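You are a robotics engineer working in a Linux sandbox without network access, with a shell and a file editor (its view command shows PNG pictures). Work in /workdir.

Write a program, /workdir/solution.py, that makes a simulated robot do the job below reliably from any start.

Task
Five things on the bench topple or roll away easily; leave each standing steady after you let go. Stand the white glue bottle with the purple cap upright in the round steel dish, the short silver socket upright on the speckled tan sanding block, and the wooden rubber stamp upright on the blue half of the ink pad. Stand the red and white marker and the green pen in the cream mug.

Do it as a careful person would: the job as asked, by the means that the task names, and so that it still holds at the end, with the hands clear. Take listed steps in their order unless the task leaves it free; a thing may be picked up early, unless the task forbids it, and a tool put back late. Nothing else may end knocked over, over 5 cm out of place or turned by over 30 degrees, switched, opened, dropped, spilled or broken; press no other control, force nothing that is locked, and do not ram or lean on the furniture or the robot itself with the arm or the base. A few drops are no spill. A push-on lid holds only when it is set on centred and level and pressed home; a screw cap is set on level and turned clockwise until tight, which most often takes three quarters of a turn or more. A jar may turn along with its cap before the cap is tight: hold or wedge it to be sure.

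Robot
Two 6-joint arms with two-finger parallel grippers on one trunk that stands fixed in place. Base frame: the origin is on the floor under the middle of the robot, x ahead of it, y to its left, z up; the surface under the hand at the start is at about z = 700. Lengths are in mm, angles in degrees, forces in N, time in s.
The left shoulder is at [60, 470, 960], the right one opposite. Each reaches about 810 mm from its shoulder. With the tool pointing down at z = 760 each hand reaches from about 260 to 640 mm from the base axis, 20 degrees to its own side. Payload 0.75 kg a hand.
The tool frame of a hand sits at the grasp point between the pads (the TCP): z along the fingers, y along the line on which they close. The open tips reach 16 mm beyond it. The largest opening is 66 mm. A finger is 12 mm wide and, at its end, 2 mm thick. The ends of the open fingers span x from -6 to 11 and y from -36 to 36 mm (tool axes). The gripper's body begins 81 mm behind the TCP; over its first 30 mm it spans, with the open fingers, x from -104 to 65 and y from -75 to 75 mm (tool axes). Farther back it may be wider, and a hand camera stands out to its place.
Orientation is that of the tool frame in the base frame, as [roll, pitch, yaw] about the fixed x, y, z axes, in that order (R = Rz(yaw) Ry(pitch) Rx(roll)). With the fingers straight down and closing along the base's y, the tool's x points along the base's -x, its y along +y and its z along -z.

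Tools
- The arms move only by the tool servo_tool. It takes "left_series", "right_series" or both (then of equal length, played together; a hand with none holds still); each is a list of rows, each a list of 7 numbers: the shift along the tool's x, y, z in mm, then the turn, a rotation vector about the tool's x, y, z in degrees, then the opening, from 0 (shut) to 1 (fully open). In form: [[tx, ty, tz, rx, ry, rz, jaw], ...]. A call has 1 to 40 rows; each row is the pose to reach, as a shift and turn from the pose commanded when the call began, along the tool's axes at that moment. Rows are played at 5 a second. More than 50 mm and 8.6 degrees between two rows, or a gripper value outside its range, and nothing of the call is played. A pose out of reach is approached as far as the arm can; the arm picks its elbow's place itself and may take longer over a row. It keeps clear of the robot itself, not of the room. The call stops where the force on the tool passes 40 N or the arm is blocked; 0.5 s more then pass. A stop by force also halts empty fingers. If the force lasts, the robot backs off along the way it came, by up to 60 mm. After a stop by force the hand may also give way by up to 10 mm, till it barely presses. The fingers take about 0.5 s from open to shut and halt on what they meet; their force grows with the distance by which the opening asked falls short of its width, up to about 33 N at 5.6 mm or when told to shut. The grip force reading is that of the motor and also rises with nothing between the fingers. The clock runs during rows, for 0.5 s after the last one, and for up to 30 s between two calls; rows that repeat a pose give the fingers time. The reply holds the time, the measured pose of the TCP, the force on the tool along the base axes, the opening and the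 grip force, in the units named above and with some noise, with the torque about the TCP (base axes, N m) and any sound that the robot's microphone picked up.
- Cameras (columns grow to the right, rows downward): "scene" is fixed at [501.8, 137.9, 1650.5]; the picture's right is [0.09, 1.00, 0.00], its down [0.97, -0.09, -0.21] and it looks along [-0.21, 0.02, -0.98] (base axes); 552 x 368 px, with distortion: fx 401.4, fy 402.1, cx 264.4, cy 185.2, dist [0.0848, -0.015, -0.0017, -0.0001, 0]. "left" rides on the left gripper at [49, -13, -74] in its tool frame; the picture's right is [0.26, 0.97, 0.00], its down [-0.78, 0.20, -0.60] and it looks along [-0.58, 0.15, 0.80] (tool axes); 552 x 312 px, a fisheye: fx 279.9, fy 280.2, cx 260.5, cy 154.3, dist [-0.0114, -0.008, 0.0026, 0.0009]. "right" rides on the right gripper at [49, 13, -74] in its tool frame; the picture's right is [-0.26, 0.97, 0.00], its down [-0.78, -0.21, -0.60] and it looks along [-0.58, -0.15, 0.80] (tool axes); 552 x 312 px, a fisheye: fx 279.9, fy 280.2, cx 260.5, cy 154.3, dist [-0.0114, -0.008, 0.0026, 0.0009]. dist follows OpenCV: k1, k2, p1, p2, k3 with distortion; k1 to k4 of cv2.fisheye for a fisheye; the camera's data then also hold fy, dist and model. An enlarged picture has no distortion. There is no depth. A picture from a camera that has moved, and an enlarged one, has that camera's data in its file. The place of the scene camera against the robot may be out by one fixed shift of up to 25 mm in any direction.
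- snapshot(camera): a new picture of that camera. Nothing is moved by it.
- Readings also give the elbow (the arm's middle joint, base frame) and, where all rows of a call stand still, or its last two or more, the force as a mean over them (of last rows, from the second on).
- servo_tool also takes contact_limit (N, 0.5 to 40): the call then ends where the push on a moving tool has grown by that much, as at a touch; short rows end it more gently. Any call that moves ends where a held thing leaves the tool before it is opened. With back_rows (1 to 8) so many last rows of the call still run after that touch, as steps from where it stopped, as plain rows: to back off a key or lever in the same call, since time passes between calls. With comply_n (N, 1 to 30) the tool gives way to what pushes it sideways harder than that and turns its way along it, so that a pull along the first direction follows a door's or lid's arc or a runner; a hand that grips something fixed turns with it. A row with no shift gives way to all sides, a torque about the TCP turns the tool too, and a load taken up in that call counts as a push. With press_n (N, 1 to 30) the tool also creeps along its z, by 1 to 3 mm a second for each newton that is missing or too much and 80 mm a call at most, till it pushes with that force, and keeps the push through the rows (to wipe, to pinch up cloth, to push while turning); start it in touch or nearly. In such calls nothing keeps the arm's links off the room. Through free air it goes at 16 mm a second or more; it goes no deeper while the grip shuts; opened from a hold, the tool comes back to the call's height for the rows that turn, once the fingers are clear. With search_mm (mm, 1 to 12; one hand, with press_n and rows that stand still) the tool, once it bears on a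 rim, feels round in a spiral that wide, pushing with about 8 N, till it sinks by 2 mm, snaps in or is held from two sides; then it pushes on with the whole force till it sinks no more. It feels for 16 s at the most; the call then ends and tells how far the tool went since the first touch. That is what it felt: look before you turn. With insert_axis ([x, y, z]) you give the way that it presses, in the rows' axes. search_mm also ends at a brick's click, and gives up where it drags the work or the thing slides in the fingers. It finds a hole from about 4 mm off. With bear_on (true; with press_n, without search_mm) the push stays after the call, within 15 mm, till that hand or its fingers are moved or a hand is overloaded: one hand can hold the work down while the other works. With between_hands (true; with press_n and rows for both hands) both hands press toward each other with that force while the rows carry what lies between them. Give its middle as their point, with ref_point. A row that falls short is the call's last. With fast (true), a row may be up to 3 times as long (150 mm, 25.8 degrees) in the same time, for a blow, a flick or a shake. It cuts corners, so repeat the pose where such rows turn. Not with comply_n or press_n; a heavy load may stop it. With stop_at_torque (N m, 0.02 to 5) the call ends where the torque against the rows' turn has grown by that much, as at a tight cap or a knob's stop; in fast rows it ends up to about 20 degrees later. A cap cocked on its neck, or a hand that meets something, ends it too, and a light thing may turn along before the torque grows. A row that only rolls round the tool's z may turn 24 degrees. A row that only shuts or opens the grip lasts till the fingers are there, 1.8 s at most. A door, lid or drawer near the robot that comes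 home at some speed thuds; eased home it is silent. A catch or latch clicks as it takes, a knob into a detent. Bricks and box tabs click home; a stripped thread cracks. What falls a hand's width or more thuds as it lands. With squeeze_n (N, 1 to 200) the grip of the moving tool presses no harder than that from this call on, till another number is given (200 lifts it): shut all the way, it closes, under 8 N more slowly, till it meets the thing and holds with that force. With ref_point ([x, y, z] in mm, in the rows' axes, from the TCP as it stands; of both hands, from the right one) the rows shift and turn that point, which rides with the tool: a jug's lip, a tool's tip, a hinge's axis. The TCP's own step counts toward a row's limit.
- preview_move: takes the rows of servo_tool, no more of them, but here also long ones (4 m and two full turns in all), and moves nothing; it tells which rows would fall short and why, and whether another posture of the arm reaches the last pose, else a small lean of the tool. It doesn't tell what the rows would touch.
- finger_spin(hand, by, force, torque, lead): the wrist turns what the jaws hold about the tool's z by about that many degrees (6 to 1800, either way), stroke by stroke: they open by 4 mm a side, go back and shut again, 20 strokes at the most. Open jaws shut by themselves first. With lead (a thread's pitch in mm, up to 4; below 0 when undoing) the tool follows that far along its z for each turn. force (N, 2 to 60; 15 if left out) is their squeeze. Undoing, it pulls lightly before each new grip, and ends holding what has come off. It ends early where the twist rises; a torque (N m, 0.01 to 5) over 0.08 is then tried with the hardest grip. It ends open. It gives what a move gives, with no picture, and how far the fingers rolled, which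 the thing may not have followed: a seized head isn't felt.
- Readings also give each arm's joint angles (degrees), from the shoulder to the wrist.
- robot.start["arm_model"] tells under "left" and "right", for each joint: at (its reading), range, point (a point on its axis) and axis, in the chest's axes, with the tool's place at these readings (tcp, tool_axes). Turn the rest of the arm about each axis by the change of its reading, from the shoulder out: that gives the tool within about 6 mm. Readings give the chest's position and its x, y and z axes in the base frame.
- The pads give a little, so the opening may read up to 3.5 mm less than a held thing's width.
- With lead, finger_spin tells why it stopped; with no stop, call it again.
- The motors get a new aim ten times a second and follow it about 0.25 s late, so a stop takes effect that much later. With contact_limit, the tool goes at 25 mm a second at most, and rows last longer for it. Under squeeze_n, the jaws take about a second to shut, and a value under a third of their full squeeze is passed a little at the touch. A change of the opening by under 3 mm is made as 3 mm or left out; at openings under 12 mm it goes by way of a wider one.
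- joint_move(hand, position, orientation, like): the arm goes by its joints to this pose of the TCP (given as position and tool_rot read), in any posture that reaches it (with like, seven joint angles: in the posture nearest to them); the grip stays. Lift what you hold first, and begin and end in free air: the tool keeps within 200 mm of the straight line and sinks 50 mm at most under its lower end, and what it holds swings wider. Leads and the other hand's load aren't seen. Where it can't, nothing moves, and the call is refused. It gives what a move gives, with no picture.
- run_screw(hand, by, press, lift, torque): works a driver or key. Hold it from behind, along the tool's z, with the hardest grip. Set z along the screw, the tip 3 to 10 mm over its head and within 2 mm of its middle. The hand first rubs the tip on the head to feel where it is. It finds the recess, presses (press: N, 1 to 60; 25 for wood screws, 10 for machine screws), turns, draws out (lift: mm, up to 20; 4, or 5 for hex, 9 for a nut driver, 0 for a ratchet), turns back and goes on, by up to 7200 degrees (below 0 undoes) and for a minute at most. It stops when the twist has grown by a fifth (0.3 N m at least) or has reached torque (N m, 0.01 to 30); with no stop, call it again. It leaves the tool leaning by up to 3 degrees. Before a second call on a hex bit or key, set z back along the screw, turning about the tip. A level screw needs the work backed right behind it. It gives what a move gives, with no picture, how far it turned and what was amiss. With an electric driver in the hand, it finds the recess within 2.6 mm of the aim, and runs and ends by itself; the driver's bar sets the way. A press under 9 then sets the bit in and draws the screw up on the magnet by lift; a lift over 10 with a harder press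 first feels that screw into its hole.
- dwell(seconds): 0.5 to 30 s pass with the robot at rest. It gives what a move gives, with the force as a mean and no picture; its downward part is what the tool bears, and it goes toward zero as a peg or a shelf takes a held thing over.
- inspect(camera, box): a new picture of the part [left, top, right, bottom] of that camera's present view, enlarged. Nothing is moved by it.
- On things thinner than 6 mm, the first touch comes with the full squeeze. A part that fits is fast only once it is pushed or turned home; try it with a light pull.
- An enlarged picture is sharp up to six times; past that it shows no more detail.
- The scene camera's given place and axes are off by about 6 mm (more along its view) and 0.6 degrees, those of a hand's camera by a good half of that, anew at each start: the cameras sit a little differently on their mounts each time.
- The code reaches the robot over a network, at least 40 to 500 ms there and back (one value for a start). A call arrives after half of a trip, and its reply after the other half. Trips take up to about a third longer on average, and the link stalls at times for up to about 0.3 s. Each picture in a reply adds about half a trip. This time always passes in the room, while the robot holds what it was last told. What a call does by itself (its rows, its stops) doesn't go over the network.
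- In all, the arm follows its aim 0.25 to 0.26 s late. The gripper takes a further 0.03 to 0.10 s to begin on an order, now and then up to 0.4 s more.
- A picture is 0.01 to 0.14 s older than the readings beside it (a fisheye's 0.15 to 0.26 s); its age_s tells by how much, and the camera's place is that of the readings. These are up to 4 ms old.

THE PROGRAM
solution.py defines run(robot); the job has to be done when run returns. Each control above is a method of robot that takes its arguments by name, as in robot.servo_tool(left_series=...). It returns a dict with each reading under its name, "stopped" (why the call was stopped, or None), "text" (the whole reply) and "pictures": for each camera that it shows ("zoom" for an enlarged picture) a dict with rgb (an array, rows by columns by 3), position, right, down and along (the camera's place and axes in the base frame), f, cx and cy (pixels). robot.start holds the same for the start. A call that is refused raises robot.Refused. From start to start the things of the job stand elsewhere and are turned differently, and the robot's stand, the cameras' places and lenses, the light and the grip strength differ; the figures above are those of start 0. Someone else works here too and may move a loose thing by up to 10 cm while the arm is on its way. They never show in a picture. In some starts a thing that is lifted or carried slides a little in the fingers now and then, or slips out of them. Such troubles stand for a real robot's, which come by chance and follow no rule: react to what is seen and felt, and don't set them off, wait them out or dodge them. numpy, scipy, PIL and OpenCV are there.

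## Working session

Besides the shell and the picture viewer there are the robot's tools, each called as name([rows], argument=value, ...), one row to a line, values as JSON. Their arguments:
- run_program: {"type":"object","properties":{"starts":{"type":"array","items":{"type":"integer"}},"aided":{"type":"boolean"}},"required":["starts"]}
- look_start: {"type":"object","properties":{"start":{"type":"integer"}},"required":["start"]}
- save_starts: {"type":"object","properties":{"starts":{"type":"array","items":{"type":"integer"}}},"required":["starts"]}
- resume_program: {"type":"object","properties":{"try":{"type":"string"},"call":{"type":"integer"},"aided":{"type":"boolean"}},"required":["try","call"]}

Start 0 reads:
time: 0.0
left_position: [400.2, 323.3, 1026.8]
left_tool_rot: [179.8, -0.6, 179.9]
left_ft_force: [1.5, -0.8, -0.1]
left_ft_torque: [0.02, 0.02, 0.0]
left_finger_gap: 66.1
left_grip_force: 0.1
left_joint angles: [23.3, 2.8, 0.0, 92.9, 0.0, 84.9, 23.2]
left_elbow: [128.1, 440.9, 1257.1]
right_position: [290.1, -4.6, 1053.0]
right_tool_rot: [-179.3, -0.3, -179.9]
right_ft_force: [0.1, 0.0, -0.4]
right_ft_torque: [0.01, -0.01, 0.01]
right_finger_gap: 66.1
right_grip_force: 0.1
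right_joint angles: [63.7, 40.5, 0.0, 29.4, 0.0, 110.9, 63.6]
right_elbow: [165.9, -254.9, 1150.0]
chest position: [-0.1, 0.2, 960.0]
chest axes: [[1.0, -0.0002, 0.0], [0.0002, 1.0, 0.0], [0.0, 0.0, 1.0]]
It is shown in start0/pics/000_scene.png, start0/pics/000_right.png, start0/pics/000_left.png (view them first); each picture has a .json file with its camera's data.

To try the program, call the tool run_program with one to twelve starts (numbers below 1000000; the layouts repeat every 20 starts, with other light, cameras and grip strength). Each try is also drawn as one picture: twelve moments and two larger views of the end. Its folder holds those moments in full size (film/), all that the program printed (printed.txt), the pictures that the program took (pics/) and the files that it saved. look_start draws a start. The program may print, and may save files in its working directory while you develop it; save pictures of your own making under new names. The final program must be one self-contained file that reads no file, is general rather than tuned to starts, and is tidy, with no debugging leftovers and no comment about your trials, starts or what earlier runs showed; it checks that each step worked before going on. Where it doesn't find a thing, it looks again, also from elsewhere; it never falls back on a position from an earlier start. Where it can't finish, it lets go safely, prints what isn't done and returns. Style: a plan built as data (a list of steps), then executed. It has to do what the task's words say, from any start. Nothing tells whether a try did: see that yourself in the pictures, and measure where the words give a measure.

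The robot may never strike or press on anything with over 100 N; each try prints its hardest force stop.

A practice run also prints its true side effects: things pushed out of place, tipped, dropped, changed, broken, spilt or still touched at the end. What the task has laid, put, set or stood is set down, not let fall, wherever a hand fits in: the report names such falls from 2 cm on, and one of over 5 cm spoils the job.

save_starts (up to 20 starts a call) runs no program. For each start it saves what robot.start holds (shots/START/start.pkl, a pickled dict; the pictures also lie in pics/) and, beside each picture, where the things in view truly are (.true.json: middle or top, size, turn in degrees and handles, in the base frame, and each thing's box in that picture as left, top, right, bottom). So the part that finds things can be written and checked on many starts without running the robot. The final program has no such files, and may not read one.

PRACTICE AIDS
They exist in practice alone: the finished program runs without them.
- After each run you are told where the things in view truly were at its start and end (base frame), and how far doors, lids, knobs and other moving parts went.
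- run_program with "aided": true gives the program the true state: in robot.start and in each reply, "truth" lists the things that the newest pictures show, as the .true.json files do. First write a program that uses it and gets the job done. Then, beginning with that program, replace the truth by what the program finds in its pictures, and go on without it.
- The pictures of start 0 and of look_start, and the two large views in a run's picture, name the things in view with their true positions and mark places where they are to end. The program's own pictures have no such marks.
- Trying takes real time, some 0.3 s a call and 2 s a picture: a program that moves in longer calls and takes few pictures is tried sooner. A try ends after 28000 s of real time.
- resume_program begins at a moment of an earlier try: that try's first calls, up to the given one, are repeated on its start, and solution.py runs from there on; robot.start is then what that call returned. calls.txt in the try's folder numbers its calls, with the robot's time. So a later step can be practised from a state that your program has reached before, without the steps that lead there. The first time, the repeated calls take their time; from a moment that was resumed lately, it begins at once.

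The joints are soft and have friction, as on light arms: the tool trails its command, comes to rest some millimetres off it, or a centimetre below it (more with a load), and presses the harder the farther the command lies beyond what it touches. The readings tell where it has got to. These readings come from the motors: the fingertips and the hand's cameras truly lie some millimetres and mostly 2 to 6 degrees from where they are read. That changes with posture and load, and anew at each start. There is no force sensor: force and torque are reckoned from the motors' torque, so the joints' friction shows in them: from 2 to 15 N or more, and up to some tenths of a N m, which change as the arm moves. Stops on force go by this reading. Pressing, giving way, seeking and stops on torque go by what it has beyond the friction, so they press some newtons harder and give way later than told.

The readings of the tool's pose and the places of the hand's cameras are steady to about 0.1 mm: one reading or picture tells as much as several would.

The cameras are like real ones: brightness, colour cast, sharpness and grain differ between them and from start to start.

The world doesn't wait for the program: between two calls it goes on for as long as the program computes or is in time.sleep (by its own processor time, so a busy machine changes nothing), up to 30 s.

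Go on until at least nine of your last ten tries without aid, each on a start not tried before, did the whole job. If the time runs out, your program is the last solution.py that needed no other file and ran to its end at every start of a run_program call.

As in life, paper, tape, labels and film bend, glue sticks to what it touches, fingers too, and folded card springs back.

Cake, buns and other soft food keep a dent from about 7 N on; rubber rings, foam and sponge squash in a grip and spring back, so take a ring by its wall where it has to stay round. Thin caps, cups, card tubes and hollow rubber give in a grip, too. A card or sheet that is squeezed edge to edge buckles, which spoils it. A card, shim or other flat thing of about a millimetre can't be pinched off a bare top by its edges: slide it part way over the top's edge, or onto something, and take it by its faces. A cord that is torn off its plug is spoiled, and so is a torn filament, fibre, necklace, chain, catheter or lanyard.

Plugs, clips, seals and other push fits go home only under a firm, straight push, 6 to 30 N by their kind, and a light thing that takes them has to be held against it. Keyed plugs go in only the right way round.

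```bash
cd /workdir; ls -laR . | head -50; cat start0/pics/*.json; nproc; free -g; python3 -V; python3 -c "import cv2, scipy, numpy; print(cv2.__version__, scipy.__version__, numpy.__version__)"; pip list 2>/dev/null
```

```text
.:
total 16
drwxr-xr-x  4 agent agent 4096 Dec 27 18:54 .
drwxr-xr-x 22 root  root  4096 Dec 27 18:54 ..
drwxr-xr-x  2 agent agent 4096 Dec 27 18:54 pics
drwxr-xr-x  3 agent agent 4096 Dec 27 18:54 start0

./pics:
total 8
drwxr-xr-x 2 agent agent 4096 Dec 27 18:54 .
drwxr-xr-x 4 agent agent 4096 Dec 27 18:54 ..

./start0:
total 12
drwxr-xr-x 3 agent agent 4096 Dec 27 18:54 .
drwxr-xr-x 4 agent agent 4096 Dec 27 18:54 ..
drwxr-xr-x 2 agent agent 4096 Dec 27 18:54 pics

./start0/pics:
total 864
drwxr-xr-x 2 agent agent   4096 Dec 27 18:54 .
drwxr-xr-x 3 agent agent   4096 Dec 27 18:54 ..
-rw-r--r-- 1 agent agent    272 Jan  1  1970 000_left.json
-rw-r--r-- 1 agent agent 277046 Jan  1  1970 000_left.png
-rw-r--r-- 1 agent agent    271 Jan  1  1970 000_right.json
-rw-r--r-- 1 agent agent 278489 Jan  1  1970 000_right.png
-rw-r--r-- 1 agent agent    271 Jan  1  1970 000_scene.json
-rw-r--r-- 1 agent agent 303811 Jan  1  1970 000_scene.png
{"position": [352.1, 310.4, 1101.1], "right": [-0.2533, 0.9673, 0.0058], "down": [0.7822, 0.2013, 0.5896], "along": [0.5692, 0.1539, -0.8077], "f": 279.9, "cx": 260.5, "cy": 154.3, "fy": 280.2, "dist": [-0.0114, -0.008, 0.0026, 0.0009], "model": "fisheye", "age_s": 0.206}{"position": [242.5, 9.0, 1126.3], "right": [0.2556, 0.9667, -0.0134], "down": [0.7793, -0.1977, 0.5946], "along": [0.5721, -0.1625, -0.804], "f": 279.9, "cx": 260.5, "cy": 154.3, "fy": 280.2, "dist": [-0.0114, -0.008, 0.0026, 0.0009], "model": "fisheye", "age_s": 0.187}{"position": [501.8, 137.9, 1650.5], "right": [0.094, 0.9956, 0.0], "down": [0.9728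, -0.0919, -0.2127], "along": [-0.2117, 0.02, -0.9771], "f": 401.4, "cx": 264.4, "cy": 185.2, "fy": 402.1, "dist": [0.0848, -0.015, -0.0017, -0.0001, 0], "model": "radial", "age_s": 0.094}2
               total        used        free      shared  buff/cache   available
Mem:               3           0           3           0           0           3
Swap:              0           0           0
Python 3.13.15
4.12.0 1.16.1 2.3.5
```

View /workdir/start0/pics/000_scene.png

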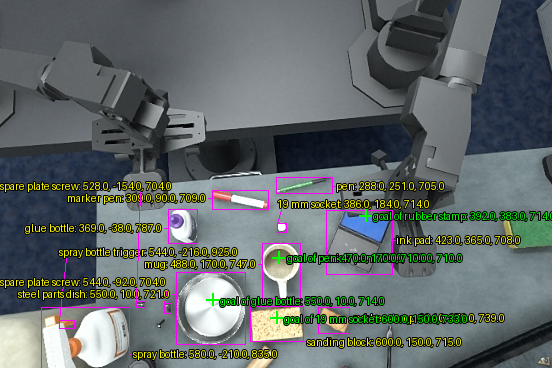

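View /workdir/start0/pics/000_right.png

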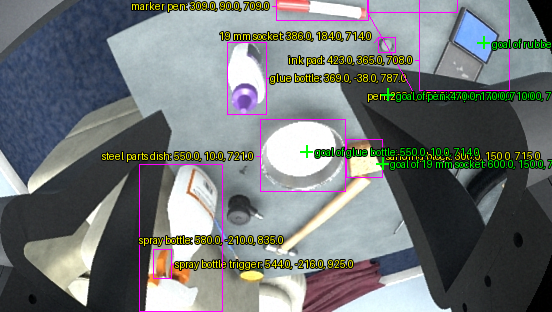

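View /workdir/start0/pics/000_left.png

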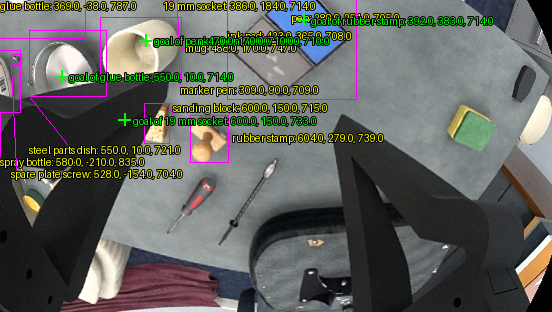

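save_starts(starts=[0,1,2,3,4,5,6,7,8,9,10,11,12,13,14,15,16,17,18,19])

```text
shots/0: start.pkl, pics/000_scene.true.json, pics/000_right.true.json, pics/000_left.true.json
shots/1: start.pkl, pics/000_scene.true.json, pics/000_right.true.json, pics/000_left.true.json
shots/2: start.pkl, pics/000_scene.true.json, pics/000_right.true.json, pics/000_left.true.json
shots/3: start.pkl, pics/000_scene.true.json, pics/000_right.true.json, pics/000_left.true.json
shots/4: start.pkl, pics/000_scene.true.json, pics/000_right.true.json, pics/000_left.true.json
shots/5: start.pkl, pics/000_scene.true.json, pics/000_right.true.json, pics/000_left.true.json
shots/6: start.pkl, pics/000_scene.true.json, pics/000_right.true.json, pics/000_left.true.json
shots/7: start.pkl, pics/000_scene.true.json, pics/000_right.true.json, pics/000_left.true.json
shots/8: start.pkl, pics/000_scene.true.json, pics/000_right.true.json, pics/000_left.true.json
shots/9: start.pkl, pics/000_scene.true.json, pics/000_right.true.json, pics/000_left.true.json
shots/10: start.pkl, pics/000_scene.true.json, pics/000_right.true.json, pics/000_left.true.json
shots/11: start.pkl, pics/000_scene.true.json, pics/000_right.true.json, pics/000_left.true.json
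shots/12: start.pkl, pics/000_scene.true.json, pics/000_right.true.json, pics/000_left.true.json
shots/13: start.pkl, pics/000_scene.true.json, pics/000_right.true.json, pics/000_left.true.json
shots/14: start.pkl, pics/000_scene.true.json, pics/000_right.true.json, pics/000_left.true.json
shots/15: start.pkl, pics/000_scene.true.json, pics/000_right.true.json, pics/000_left.true.json
shots/16: start.pkl, pics/000_scene.true.json, pics/000_right.true.json, pics/000_left.true.json
shots/17: start.pkl, pics/000_scene.true.json, pics/000_right.true.json, pics/000_left.true.json
shots/18: start.pkl, pics/000_scene.true.json, pics/000_right.true.json, pics/000_left.true.json
shots/19: start.pkl, pics/000_scene.true.json, pics/000_right.true.json, pics/000_left.true.json
```

```bash
cd /workdir; mkdir -p v; python3 -c "
import cv2,numpy as np
for g in range(5):
    ims=[]
    for i in range(4*g,4*g+4):
        im=cv2.imread(f'shots/{i}/pics/000_scene.png'); im=cv2.resize(im,None,fx=1.7,fy=1.7,interpolation=cv2.INTER_CUBIC)
        cv2.putText(im,str(i),(10,30),0,1,(0,255,255),2); ims.append(im)
    cv2.imwrite(f'v/sc{g}.png',np.vstack([np.hstack(ims[:2]),np.hstack(ims[2:])]))
"
```

```text
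(no output)
```

View /workdir/v/sc0.png

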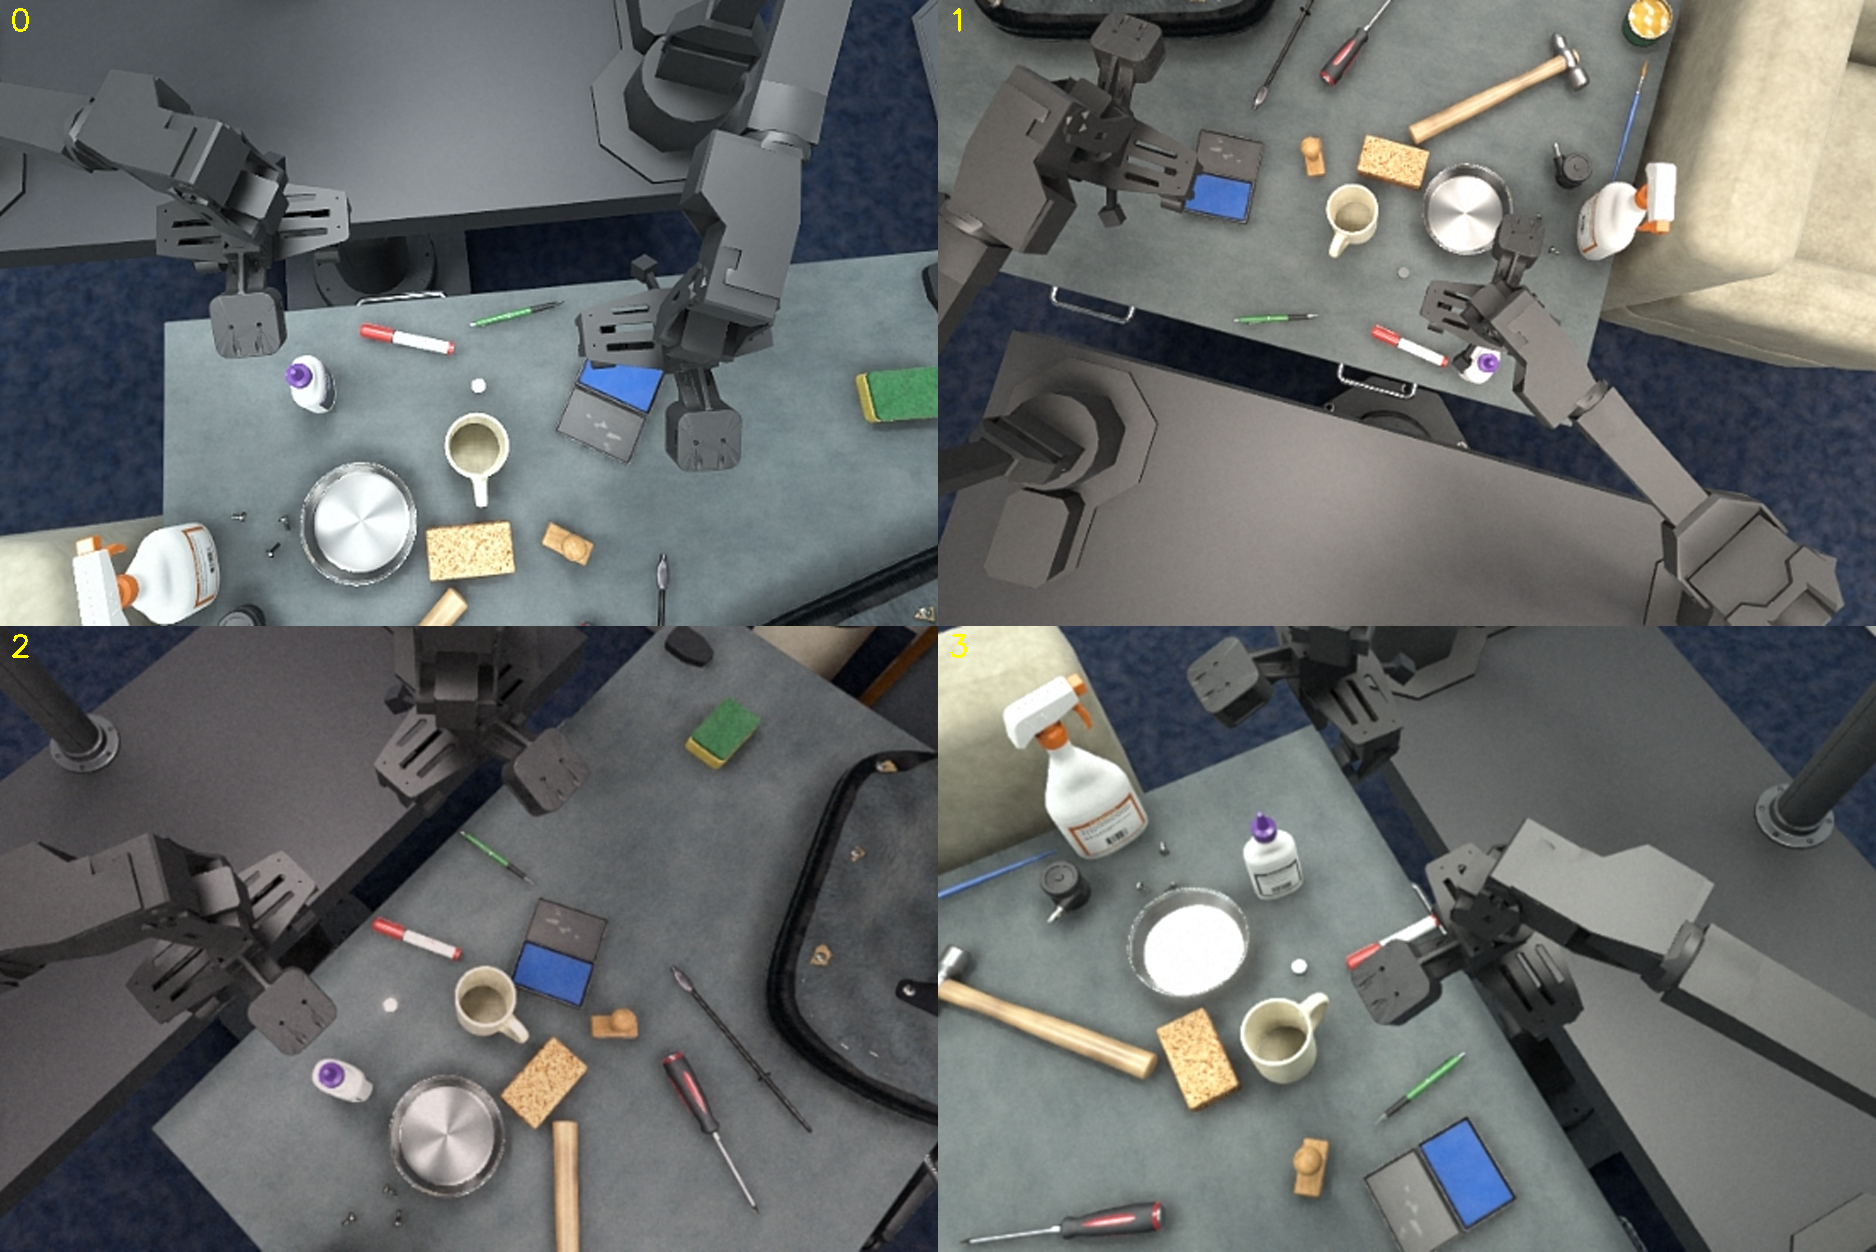

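```bash
cd /workdir; cat > tab.py <<'E'
import json,pickle,numpy as np,collections
T=collections.defaultdict(dict)
for i in range(20):
    for c in ['scene','left','right']:
        for t in json.load(open(f'shots/{i}/pics/000_{c}.true.json'))['things']:
            if 'centre' in t and 'size' in t: T[t['name']][i]=t
            elif 'top' in t: T[t['name']+' top'][i]=t
print(list(T))
for n in ['glue bottle','19 mm socket','rubber stamp','marker pen','pen','mug','ink pad','ink pad top','sanding block','steel parts dish','spray bottle']:
    print(n, T[n][0]['size'], set(tuple(t['size']) for t in T[n].values()))
    print('  '+' | '.join(f"{i}:{','.join(str(int(v)) for v in t.get('centre',t.get('top')))} y{int(t['yaw'])} t{t.get('tilt','')}" for i,t in T[n].items()))
for i in range(20):
    s=pickle.load(open(f'shots/{i}/start.pkl','rb'))
    p=s['pictures']['scene']
    print(i,s['left_position'],s['right_position'],p['position'],p['along'].round(2),p['f'],s['chest position'])
E
python3 tab.py
```

```text
['glue bottle', 'screw dish top', '19 mm socket', 'sanding block', 'rubber stamp', 'ink pad top', 'marker pen', 'mug', 'pen', 'ink pad', 'steel parts dish', 'spare plate screw', 'spray bottle', 'height lever rod', 'cross-head screwdriver']
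glue bottle [66.0, 42.0, 175.0] {(66.0, 42.0, 175.0)}
  0:369,-38,787 y-178 t0 | 1:311,-70,787 y-16 t0 | 2:355,-84,787 y-157 t0 | 3:362,-281,787 y-5 t0 | 4:253,-164,787 y-32 t0 | 5:570,-139,787 y-161 t0 | 6:308,-159,787 y-89 t0 | 7:414,-279,787 y20 t0 | 8:349,-73,787 y-34 t0 | 9:340,-284,787 y-76 t0 | 10:276,-343,787 y144 t0 | 11:334,-290,787 y85 t0 | 12:317,-282,787 y119 t0 | 13:378,-66,787 y-37 t0 | 14:270,-348,787 y36 t0 | 15:279,-335,787 y1 t0 | 16:323,-65,787 y107 t0 | 17:231,-384,787 y-1 t0 | 18:340,-342,787 y131 t0 | 19:288,-280,787 y-22 t0
19 mm socket [26.0, 23.0, 28.0] {(26.0, 23.0, 28.0)}
  0:386,184,714 y153 t0 | 1:425,84,714 y132 t0 | 2:321,33,714 y127 t0 | 3:390,-154,714 y-157 t0 | 4:324,150,714 y97 t0 | 5:403,103,714 y160 t0 | 6:342,59,714 y178 t0 | 7:423,-181,714 y-107 t0 | 8:388,130,714 y137 t0 | 9:445,-289,714 y74 t0 | 10:339,-185,714 y96 t0 | 11:373,-199,714 y62 t0 | 12:434,-250,714 y-68 t0 | 13:486,183,714 y-97 t0 | 14:384,-301,714 y-73 t0 | 15:388,-256,714 y-87 t0 | 16:399,135,714 y-86 t0 | 17:489,-181,714 y-155 t0 | 18:372,-168,714 y-9 t0 | 19:399,-90,714 y-57 t0
rubber stamp [62.0, 32.0, 78.0] {(62.0, 32.0, 78.0)}
  0:604,279,739 y-121 t0 | 1:574,282,739 y23 t0 | 2:572,227,739 y44 t0 | 3:484,79,739 y-127 t0 | 4:583,231,739 y-139 t0 | 5:436,322,739 y-30 t0 | 6:538,210,739 y150 t0 | 7:575,55,739 y122 t0 | 8:526,344,739 y-61 t0 | 9:543,113,739 y55 t0 | 10:502,37,739 y-143 t0 | 11:562,-21,739 y-155 t0 | 12:510,46,739 y-140 t0 | 13:575,336,739 y4 t0 | 14:503,70,739 y99 t0 | 15:547,28,739 y64 t0 | 16:607,281,739 y-125 t0 | 17:569,-83,739 y-34 t0 | 18:482,-18,739 y74 t0 | 19:578,101,739 y-79 t0
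marker pen [135.0, 20.0, 18.0] {(135.0, 20.0, 18.0)}
  0:309,90,709 y-107 t0 | 1:309,42,709 y81 t0 | 2:279,131,709 y-158 t0 | 3:265,-130,709 y2 t0 | 4:278,-34,709 y98 t0 | 5:431,-6,709 y27 t0 | 6:237,-31,709 y-85 t0 | 7:298,-234,709 y94 t0 | 8:377,79,709 y-4 t0 | 9:305,-129,709 y157 t0 | 10:244,-184,709 y-34 t0 | 11:277,-253,709 y-86 t0 | 12:389,-171,709 y164 t0 | 13:375,51,709 y90 t0 | 14:325,-92,709 y83 t0 | 15:268,-150,709 y138 t0 | 16:293,58,709 y69 t0 | 17:233,-278,709 y-60 t0 | 18:245,-203,709 y-142 t0 | 19:376,-162,709 y-5 t0
pen [142.0, 12.0, 10.0] {(142.0, 12.0, 10.0)}
  0:288,251,705 y99 t0 | 1:294,270,705 y-72 t0 | 2:279,308,705 y5 t0 | 3:328,55,705 y10 t0 | 4:362,224,705 y-16 t0 | 5:294,103,705 y-24 t0 | 6:272,179,705 y-161 t0 | 7:399,-2,705 y4 t0 | 8:283,200,705 y-110 t0 | 9:270,54,705 y-99 t0 | 10:258,-101,705 y-13 t0 | 11:265,-11,705 y-80 t0 | 12:287,-49,705 y-89 t0 | 13:264,281,705 y-86 t0 | 14:247,2,705 y121 t0 | 15:248,-3,705 y54 t0 | 16:279,319,705 y-84 t0 | 17:255,-37,705 y111 t0 | 18:267,-74,705 y-118 t0 | 19:260,102,705 y85 t0
mug [116.0, 78.0, 95.0] {(116.0, 78.0, 95.0)}
  0:488,170,747 y0 t0 | 1:470,190,747 y168 t0 | 2:438,120,747 y0 t0 | 3:437,-67,747 y-162 t0 | 4:438,120,747 y0 t0 | 5:484,192,747 y-67 t0 | 6:428,143,747 y174 t0 | 7:417,-75,747 y-177 t0 | 8:486,184,747 y176 t0 | 9:495,-71,747 y102 t0 | 10:418,-82,747 y-163 t0 | 11:395,-47,747 y-27 t0 | 12:424,-59,747 y20 t0 | 13:418,210,747 y-88 t0 | 14:419,-82,747 y65 t0 | 15:378,-7,747 y105 t0 | 16:488,170,747 y0 t0 | 17:385,-159,747 y-17 t0 | 18:375,-75,747 y100 t0 | 19:409,67,747 y123 t0
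ink pad [110.0, 144.0, 16.0] {(110.0, 144.0, 16.0)}
  0:423,365,708 y-120 t0 | 2:445,259,708 y23 t0 | 3:365,168,708 y-89 t0 | 4:352,352,708 y-88 t0 | 5:327,256,708 y127 t0 | 6:342,426,708 y-103 t0 | 7:435,131,708 y92 t0 | 8:357,379,708 y56 t0 | 9:411,176,708 y-157 t0 | 10:321,113,708 y90 t0 | 11:429,157,708 y-58 t0 | 12:458,180,708 y125 t0 | 13:435,398,708 y-74 t0 | 14:385,193,708 y-164 t0 | 15:442,158,708 y118 t0 | 16:422,346,708 y-126 t0 | 17:454,92,708 y-15 t0 | 18:322,174,708 y-103 t0 | 19:420,234,708 y-59 t0
ink pad top [96.0, 58.0] {(96.0, 58.0)}
  0:392,383,714 y-120 t | 1:467,418,714 y-86 t | 2:459,226,714 y23 t | 3:329,167,714 y-89 t | 4:316,350,714 y-88 t | 5:356,278,714 y127 t | 6:307,434,714 y-103 t | 7:471,133,714 y92 t | 8:387,359,714 y56 t | 9:397,209,714 y-157 t | 10:357,113,714 y90 t | 11:398,138,714 y-58 t | 12:488,201,714 y125 t | 13:400,388,714 y-74 t | 14:375,228,714 y-164 t | 15:474,175,714 y118 t | 16:393,367,714 y-126 t | 17:445,57,714 y-15 t | 18:287,182,714 y-103 t | 19:389,215,714 y-59 t
sanding block [110.0, 62.0, 30.0] {(110.0, 62.0, 30.0)}
  0:600,150,715 y-90 t0 | 1:600,150,715 y-90 t0 | 2:550,100,715 y-90 t0 | 3:550,-100,715 y-90 t0 | 4:550,100,715 y-90 t0 | 5:601,247,715 y-45 t0 | 6:550,100,715 y-90 t0 | 7:600,-100,715 y-90 t0 | 8:600,150,715 y-90 t0 | 9:600,-100,715 y-90 t0 | 10:550,-150,715 y-90 t0 | 11:550,-150,715 y-90 t0 | 12:600,-100,715 y-90 t0 | 13:600,150,715 y-90 t0 | 14:550,-100,715 y-90 t0 | 15:550,-100,715 y-90 t0 | 16:600,150,715 y-90 t0 | 17:550,-200,715 y-90 t0 | 18:550,-100,715 y-90 t0 | 19:546,-27,715 y-114 t0
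steel parts dish [150.0, 146.0, 42.0] {(150.0, 146.0, 42.0)}
  0:550,10,721 y-90 t0 | 1:550,10,721 y-90 t0 | 2:500,-40,721 y-90 t0 | 3:500,-240,721 y-90 t0 | 4:500,-40,721 y-90 t0 | 6:500,-40,721 y-90 t0 | 7:550,-240,721 y-90 t0 | 8:550,10,721 y-90 t0 | 9:550,-240,721 y-90 t0 | 10:500,-290,721 y-90 t0 | 11:500,-290,721 y-90 t0 | 12:550,-240,721 y-90 t0 | 13:512,5,721 y1 t0 | 14:500,-240,721 y-90 t0 | 15:500,-240,721 y-90 t0 | 16:550,10,721 y-90 t0 | 17:500,-340,721 y-90 t0 | 18:500,-240,721 y-90 t0 | 19:550,-190,721 y-90 t0
spray bottle [111.0, 58.0, 270.0] {(111.0, 58.0, 270.0)}
  0:580,-210,835 y10 t0 | 1:580,-210,835 y10 t0 | 2:530,-260,835 y10 t0 | 4:530,-260,835 y10 t0 | 6:530,-260,835 y10 t0 | 7:580,-460,835 y10 t0 | 8:580,-210,835 y10 t0 | 9:580,-460,835 y10 t0 | 11:530,-510,835 y10 t0 | 12:580,-460,835 y10 t0 | 13:580,-210,835 y10 t0 | 14:530,-460,835 y10 t0 | 15:530,-460,835 y10 t0 | 16:580,-210,835 y10 t0 | 17:530,-560,835 y10 t0 | 18:530,-460,835 y10 t0 | 19:580,-410,835 y10 t0
0 [400.2, 323.3, 1026.8] [290.1, -4.6, 1053.0] [ 501.8  137.9 1650.5] [-0.21  0.02 -0.98] 401.4 [-0.1, 0.2, 960.0]
1 [388.6, 366.8, 1105.5] [353.0, -26.0, 979.1] [ 272.1   91.4 1737.9] [ 0.06  0.02 -1.  ] 367.4 [0.2, -0.0, 960.1]
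2 [295.3, 195.8, 1094.8] [285.4, -50.8, 1067.3] [ 501.5  -33.9 1627.4] [-0.2   0.21 -0.96] 384.5 [-0.0, 0.2, 959.9]
3 [282.2, 65.2, 1045.2] [299.9, -188.3, 1081.7] [ 473.1  231.4 1632.6] [-0.19 -0.36 -0.91] 462.1 [0.1, -0.1, 960.0]
4 [379.1, 337.2, 1057.6] [351.4, -37.8, 979.4] [  95.6  243.4 1707. ] [ 0.17 -0.23 -0.96] 445.3 [0.0, 0.0, 960.3]
5 [389.7, 331.9, 1036.0] [385.9, -632.8, 1053.1] [ 284.9 -147.6 1870.2] [ 0.08  0.22 -0.97] 502.4 [-0.0, -0.1, 960.0]
6 [358.3, 288.3, 1100.0] [350.2, -52.3, 1031.6] [ 668.9  315.7 2022.3] [-0.34 -0.16 -0.93] 502.4 [-0.0, -0.1, 959.9]
7 [351.8, 41.2, 979.0] [353.0, -308.4, 1062.1] [ 431.9  188.8 1635.9] [-0.1  -0.3  -0.95] 456.1 [0.1, 0.0, 960.1]
8 [339.2, 297.4, 1098.2] [287.1, -39.2, 1054.3] [  34.5   93.5 1634.5] [ 0.32 -0.02 -0.95] 469.2 [0.1, -0.0, 959.9]
9 [344.7, 79.4, 980.2] [367.8, -198.7, 1019.0] [ 230.9  127.4 1672.8] [ 0.11 -0.21 -0.97] 421.3 [0.0, 0.1, 959.9]
10 [351.4, 42.9, 1003.9] [333.9, -252.8, 1111.2] [ 244.1  -65.9 1717.1] [ 0.02 -0.08 -1.  ] 478.6 [0.0, -0.0, 960.0]
11 [286.4, 46.9, 1047.8] [357.4, -329.1, 1039.4] [ 527.8  304.  1950.1] [-0.2  -0.31 -0.93] 502.4 [0.2, 0.1, 959.9]
12 [350.2, 51.0, 1013.0] [383.3, -273.2, 1030.7] [ 370.7 -126.3 1683.3] [-0.08  0.01 -1.  ] 406.5 [0.1, -0.1, 960.1]
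13 [388.0, 360.9, 1096.7] [352.9, -27.7, 1017.7] [  71.7  215.4 1637.3] [ 0.24 -0.12 -0.96] 467.1 [-0.1, 0.1, 959.9]
14 [350.5, 51.1, 1003.8] [396.2, -256.7, 1010.5] [ 314.    91.8 1655.1] [-0.08 -0.2  -0.98] 359.4 [0.0, -0.1, 960.2]
15 [352.5, 26.5, 979.4] [338.4, -246.0, 1107.7] [ 464.    95.3 2042.6] [-0.16 -0.15 -0.98] 502.4 [0.1, 0.1, 960.1]
16 [331.9, 327.3, 1003.1] [353.5, -12.2, 979.1] [  83.9  260.6 1641.4] [ 0.21 -0.2  -0.96] 431.5 [-0.0, 0.1, 960.1]
17 [288.3, -28.0, 978.1] [377.4, -429.0, 1047.6] [ 551.5  -99.3 1624.6] [-0.32 -0.09 -0.94] 355.4 [0.0, -0.0, 960.2]
18 [352.2, 35.1, 979.1] [351.2, -274.8, 1053.4] [ 4.7360e+02 -1.3000e+00  1.6455e+03] [-0.25 -0.14 -0.96] 467.0 [0.0, -0.1, 960.0]
19 [340.2, 98.9, 1036.4] [361.3, -209.8, 1045.4] [ 126.9  -50.9 1672.3] [ 0.21 -0.01 -0.98] 375.7 [-0.1, -0.0, 960.1]
```

View /workdir/v/sc1.png

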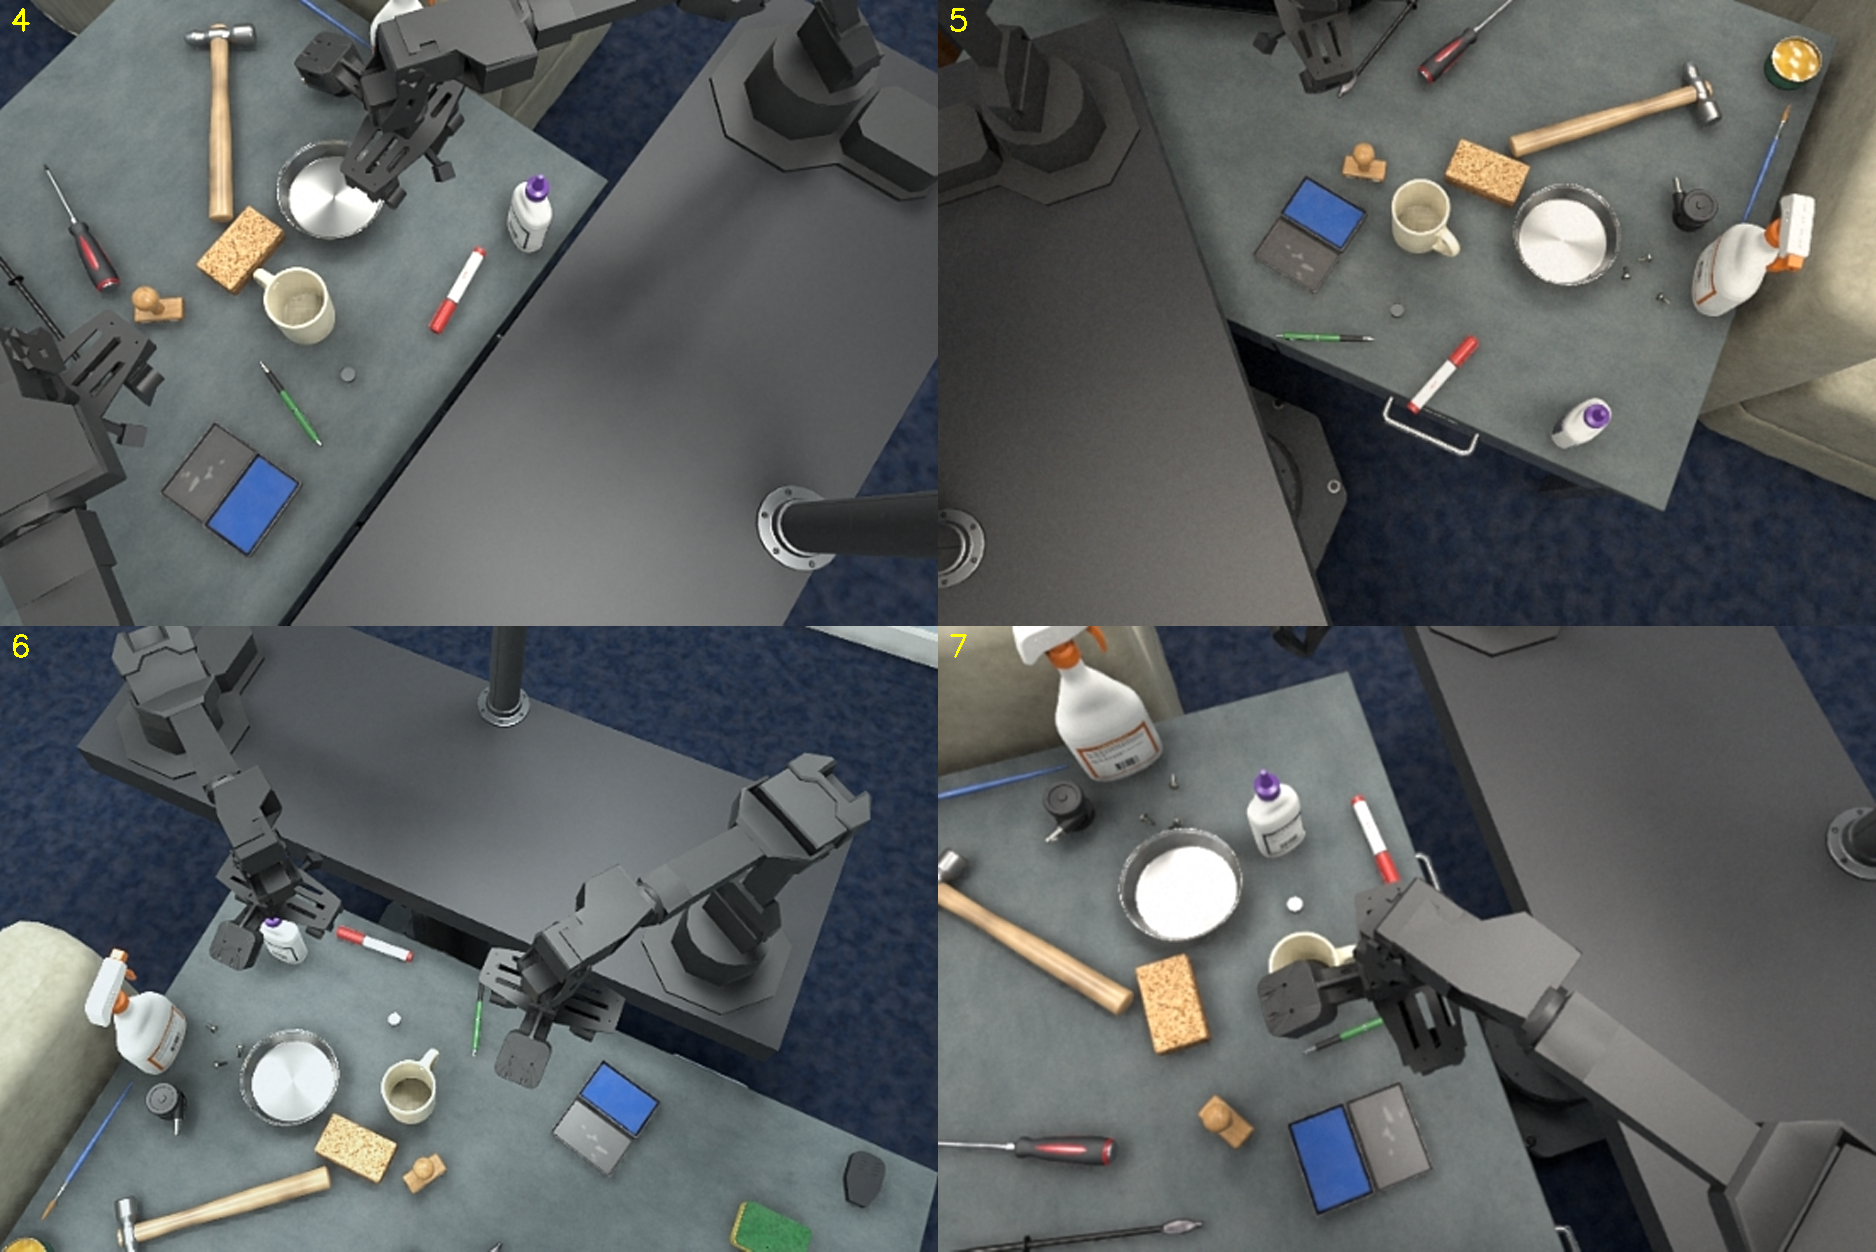

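View /workdir/v/sc2.png

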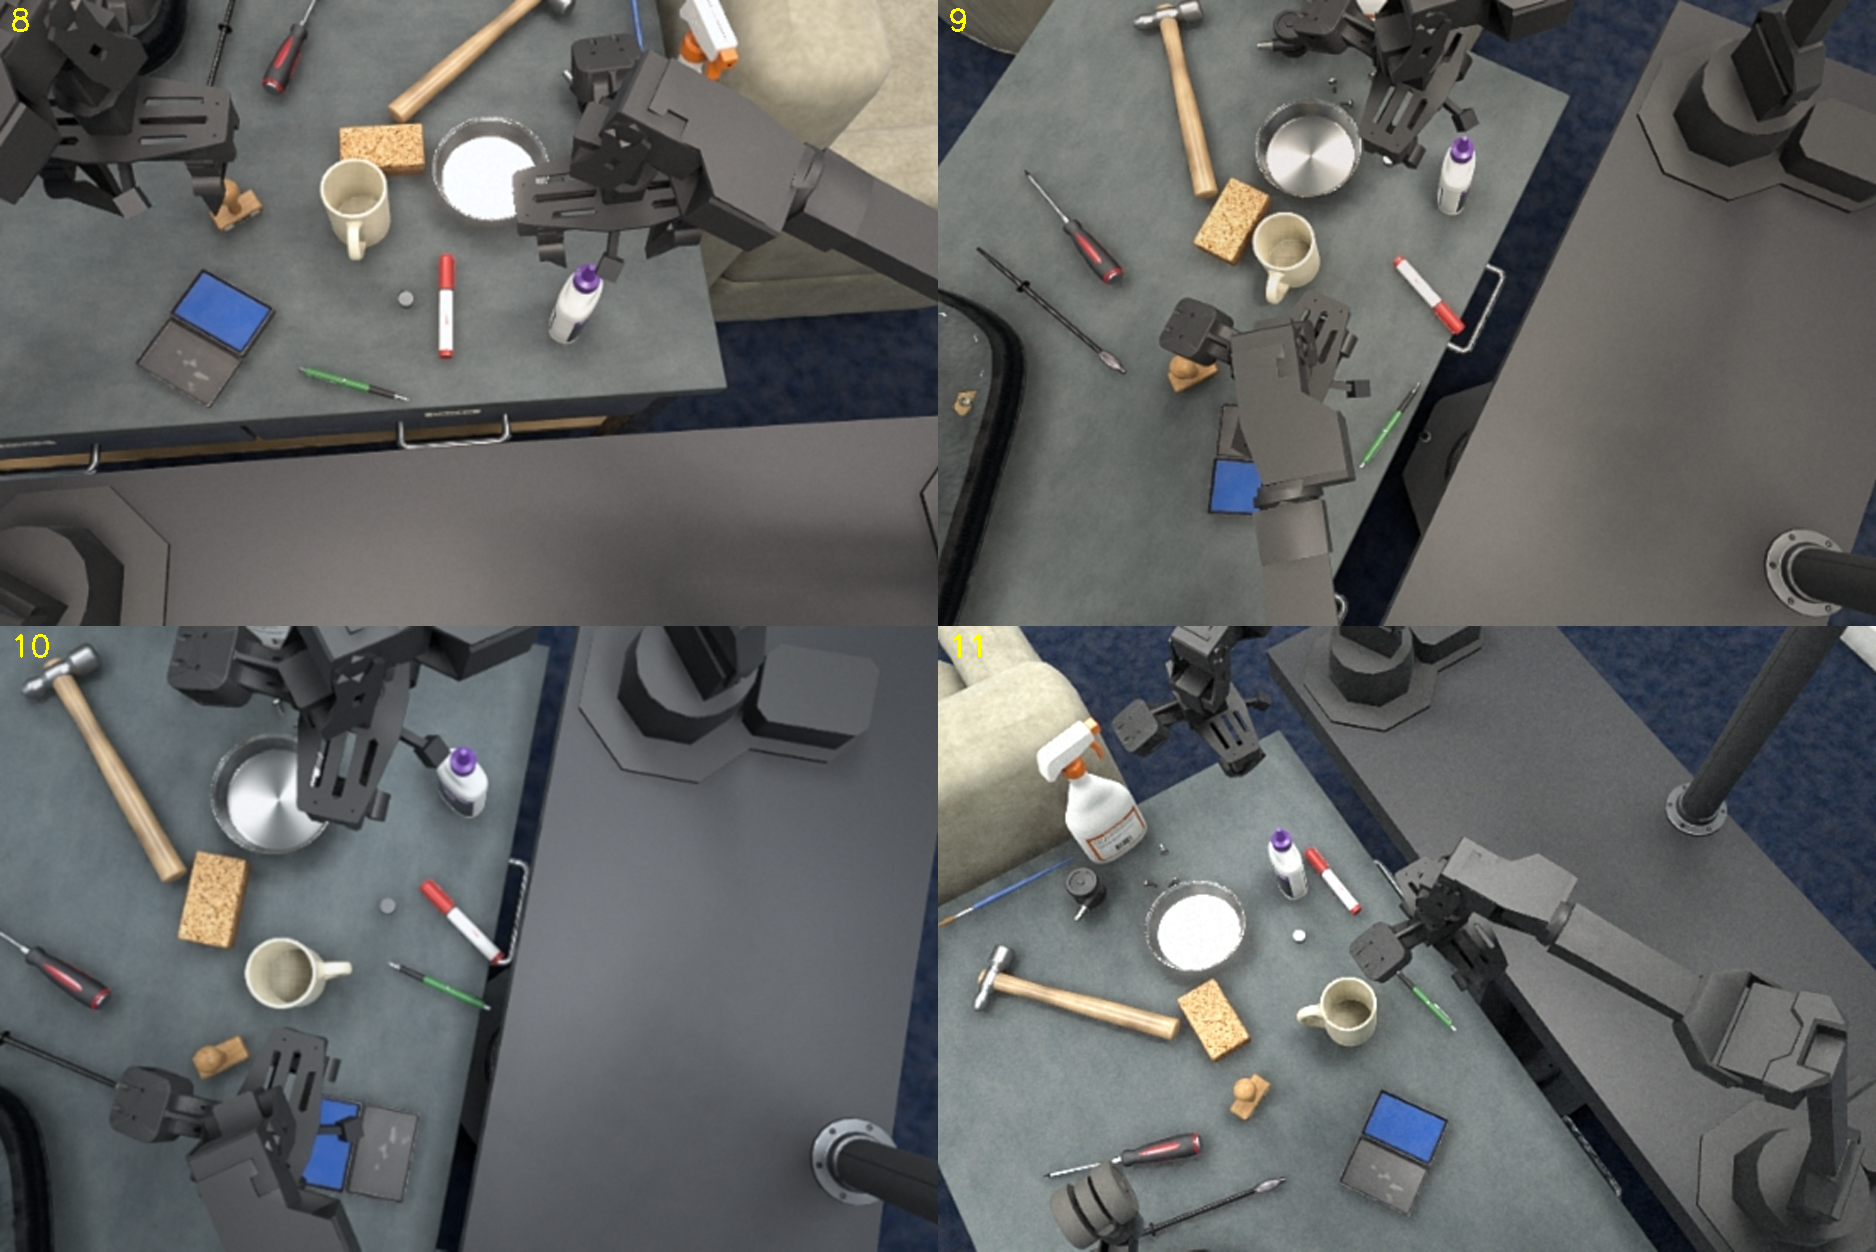

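```bash
cd /workdir; cat > chk.py <<'E'
import json,pickle,numpy as np,cv2
def proj(p,X):
    R=np.array([p['right'],p['down'],p['along']]); Y=(np.atleast_2d(X)-p['position'])@R.T
    K=np.array([[p['f'],0,p['cx']],[0,p['fy'],p['cy']],[0,0,1]])
    if p['model']=='fisheye': return cv2.fisheye.projectPoints(Y[None],np.zeros(3),np.zeros(3),K,np.array(p['dist']))[0][0]
    return cv2.projectPoints(Y,np.zeros(3),np.zeros(3),K,np.array(p['dist']))[0][:,0]
ims=[]
for i in [1,3,5]:
    s=pickle.load(open(f'shots/{i}/start.pkl','rb')); row=[]
    for c in ['left','right']:
        p=s['pictures'][c]; im=cv2.resize(p['rgb'][:,:,::-1].copy(),None,fx=1.6,fy=1.6,interpolation=cv2.INTER_CUBIC)
        for t in json.load(open(f'shots/{i}/pics/000_{c}.true.json'))['things']:
            if 'box' in t and 'size' in t:
                u=(proj(p,np.array(t['centre'],float))[0]+.5)*1.6; cv2.drawMarker(im,tuple(int(v) for v in u),(0,0,255),0,10,1)
                b=(np.array(t['box'])*1.6).astype(int); cv2.rectangle(im,tuple(b[:2]),tuple(b[2:]),(255,0,255),1)
        row.append(im)
    ims.append(np.hstack(row))
cv2.imwrite('v/h.png',np.vstack(ims))
for i in range(20):
    s=pickle.load(open(f'shots/{i}/start.pkl','rb')); p=s['pictures']['left']; print(i,p['f'],p['cx'],p['cy'],p['dist'],s['left_finger_gap'],s['pictures']['right']['f'], p['rgb'].shape, s['pictures']['scene']['rgb'].shape)
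E
python3 chk.py
```

```text
0 279.9 260.5 154.3 [-0.0114 -0.008   0.0026  0.0009] 66.1 279.9 (312, 552, 3) (368, 552, 3)
1 279.9 260.5 154.3 [-0.0114 -0.008   0.0026  0.0009] 65.9 279.9 (312, 552, 3) (368, 552, 3)
2 279.9 260.5 154.3 [-0.0114 -0.008   0.0026  0.0009] 66.0 279.9 (312, 552, 3) (368, 552, 3)
3 279.9 260.5 154.3 [-0.0114 -0.008   0.0026  0.0009] 66.0 279.9 (312, 552, 3) (368, 552, 3)
4 279.9 260.5 154.3 [-0.0114 -0.008   0.0026  0.0009] 65.9 279.9 (312, 552, 3) (368, 552, 3)
5 279.9 260.5 154.3 [-0.0114 -0.008   0.0026  0.0009] 66.0 279.9 (312, 552, 3) (368, 552, 3)
6 279.9 260.5 154.3 [-0.0114 -0.008   0.0026  0.0009] 66.0 279.9 (312, 552, 3) (368, 552, 3)
7 279.9 260.5 154.3 [-0.0114 -0.008   0.0026  0.0009] 65.9 279.9 (312, 552, 3) (368, 552, 3)
8 279.9 260.5 154.3 [-0.0114 -0.008   0.0026  0.0009] 66.0 279.9 (312, 552, 3) (368, 552, 3)
9 279.9 260.5 154.3 [-0.0114 -0.008   0.0026  0.0009] 65.9 279.9 (312, 552, 3) (368, 552, 3)
10 279.9 260.5 154.3 [-0.0114 -0.008   0.0026  0.0009] 66.1 279.9 (312, 552, 3) (368, 552, 3)
11 279.9 260.5 154.3 [-0.0114 -0.008   0.0026  0.0009] 66.0 279.9 (312, 552, 3) (368, 552, 3)
12 279.9 260.5 154.3 [-0.0114 -0.008   0.0026  0.0009] 66.0 279.9 (312, 552, 3) (368, 552, 3)
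13 279.9 260.5 154.3 [-0.0114 -0.008   0.0026  0.0009] 66.1 279.9 (312, 552, 3) (368, 552, 3)
14 279.9 260.5 154.3 [-0.0114 -0.008   0.0026  0.0009] 66.1 279.9 (312, 552, 3) (368, 552, 3)
15 279.9 260.5 154.3 [-0.0114 -0.008   0.0026  0.0009] 66.0 279.9 (312, 552, 3) (368, 552, 3)
16 279.9 260.5 154.3 [-0.0114 -0.008   0.0026  0.0009] 65.9 279.9 (312, 552, 3) (368, 552, 3)
17 279.9 260.5 154.3 [-0.0114 -0.008   0.0026  0.0009] 66.0 279.9 (312, 552, 3) (368, 552, 3)
18 279.9 260.5 154.3 [-0.0114 -0.008   0.0026  0.0009] 66.0 279.9 (312, 552, 3) (368, 552, 3)
19 279.9 260.5 154.3 [-0.0114 -0.008   0.0026  0.0009] 65.9 279.9 (312, 552, 3) (368, 552, 3)
```

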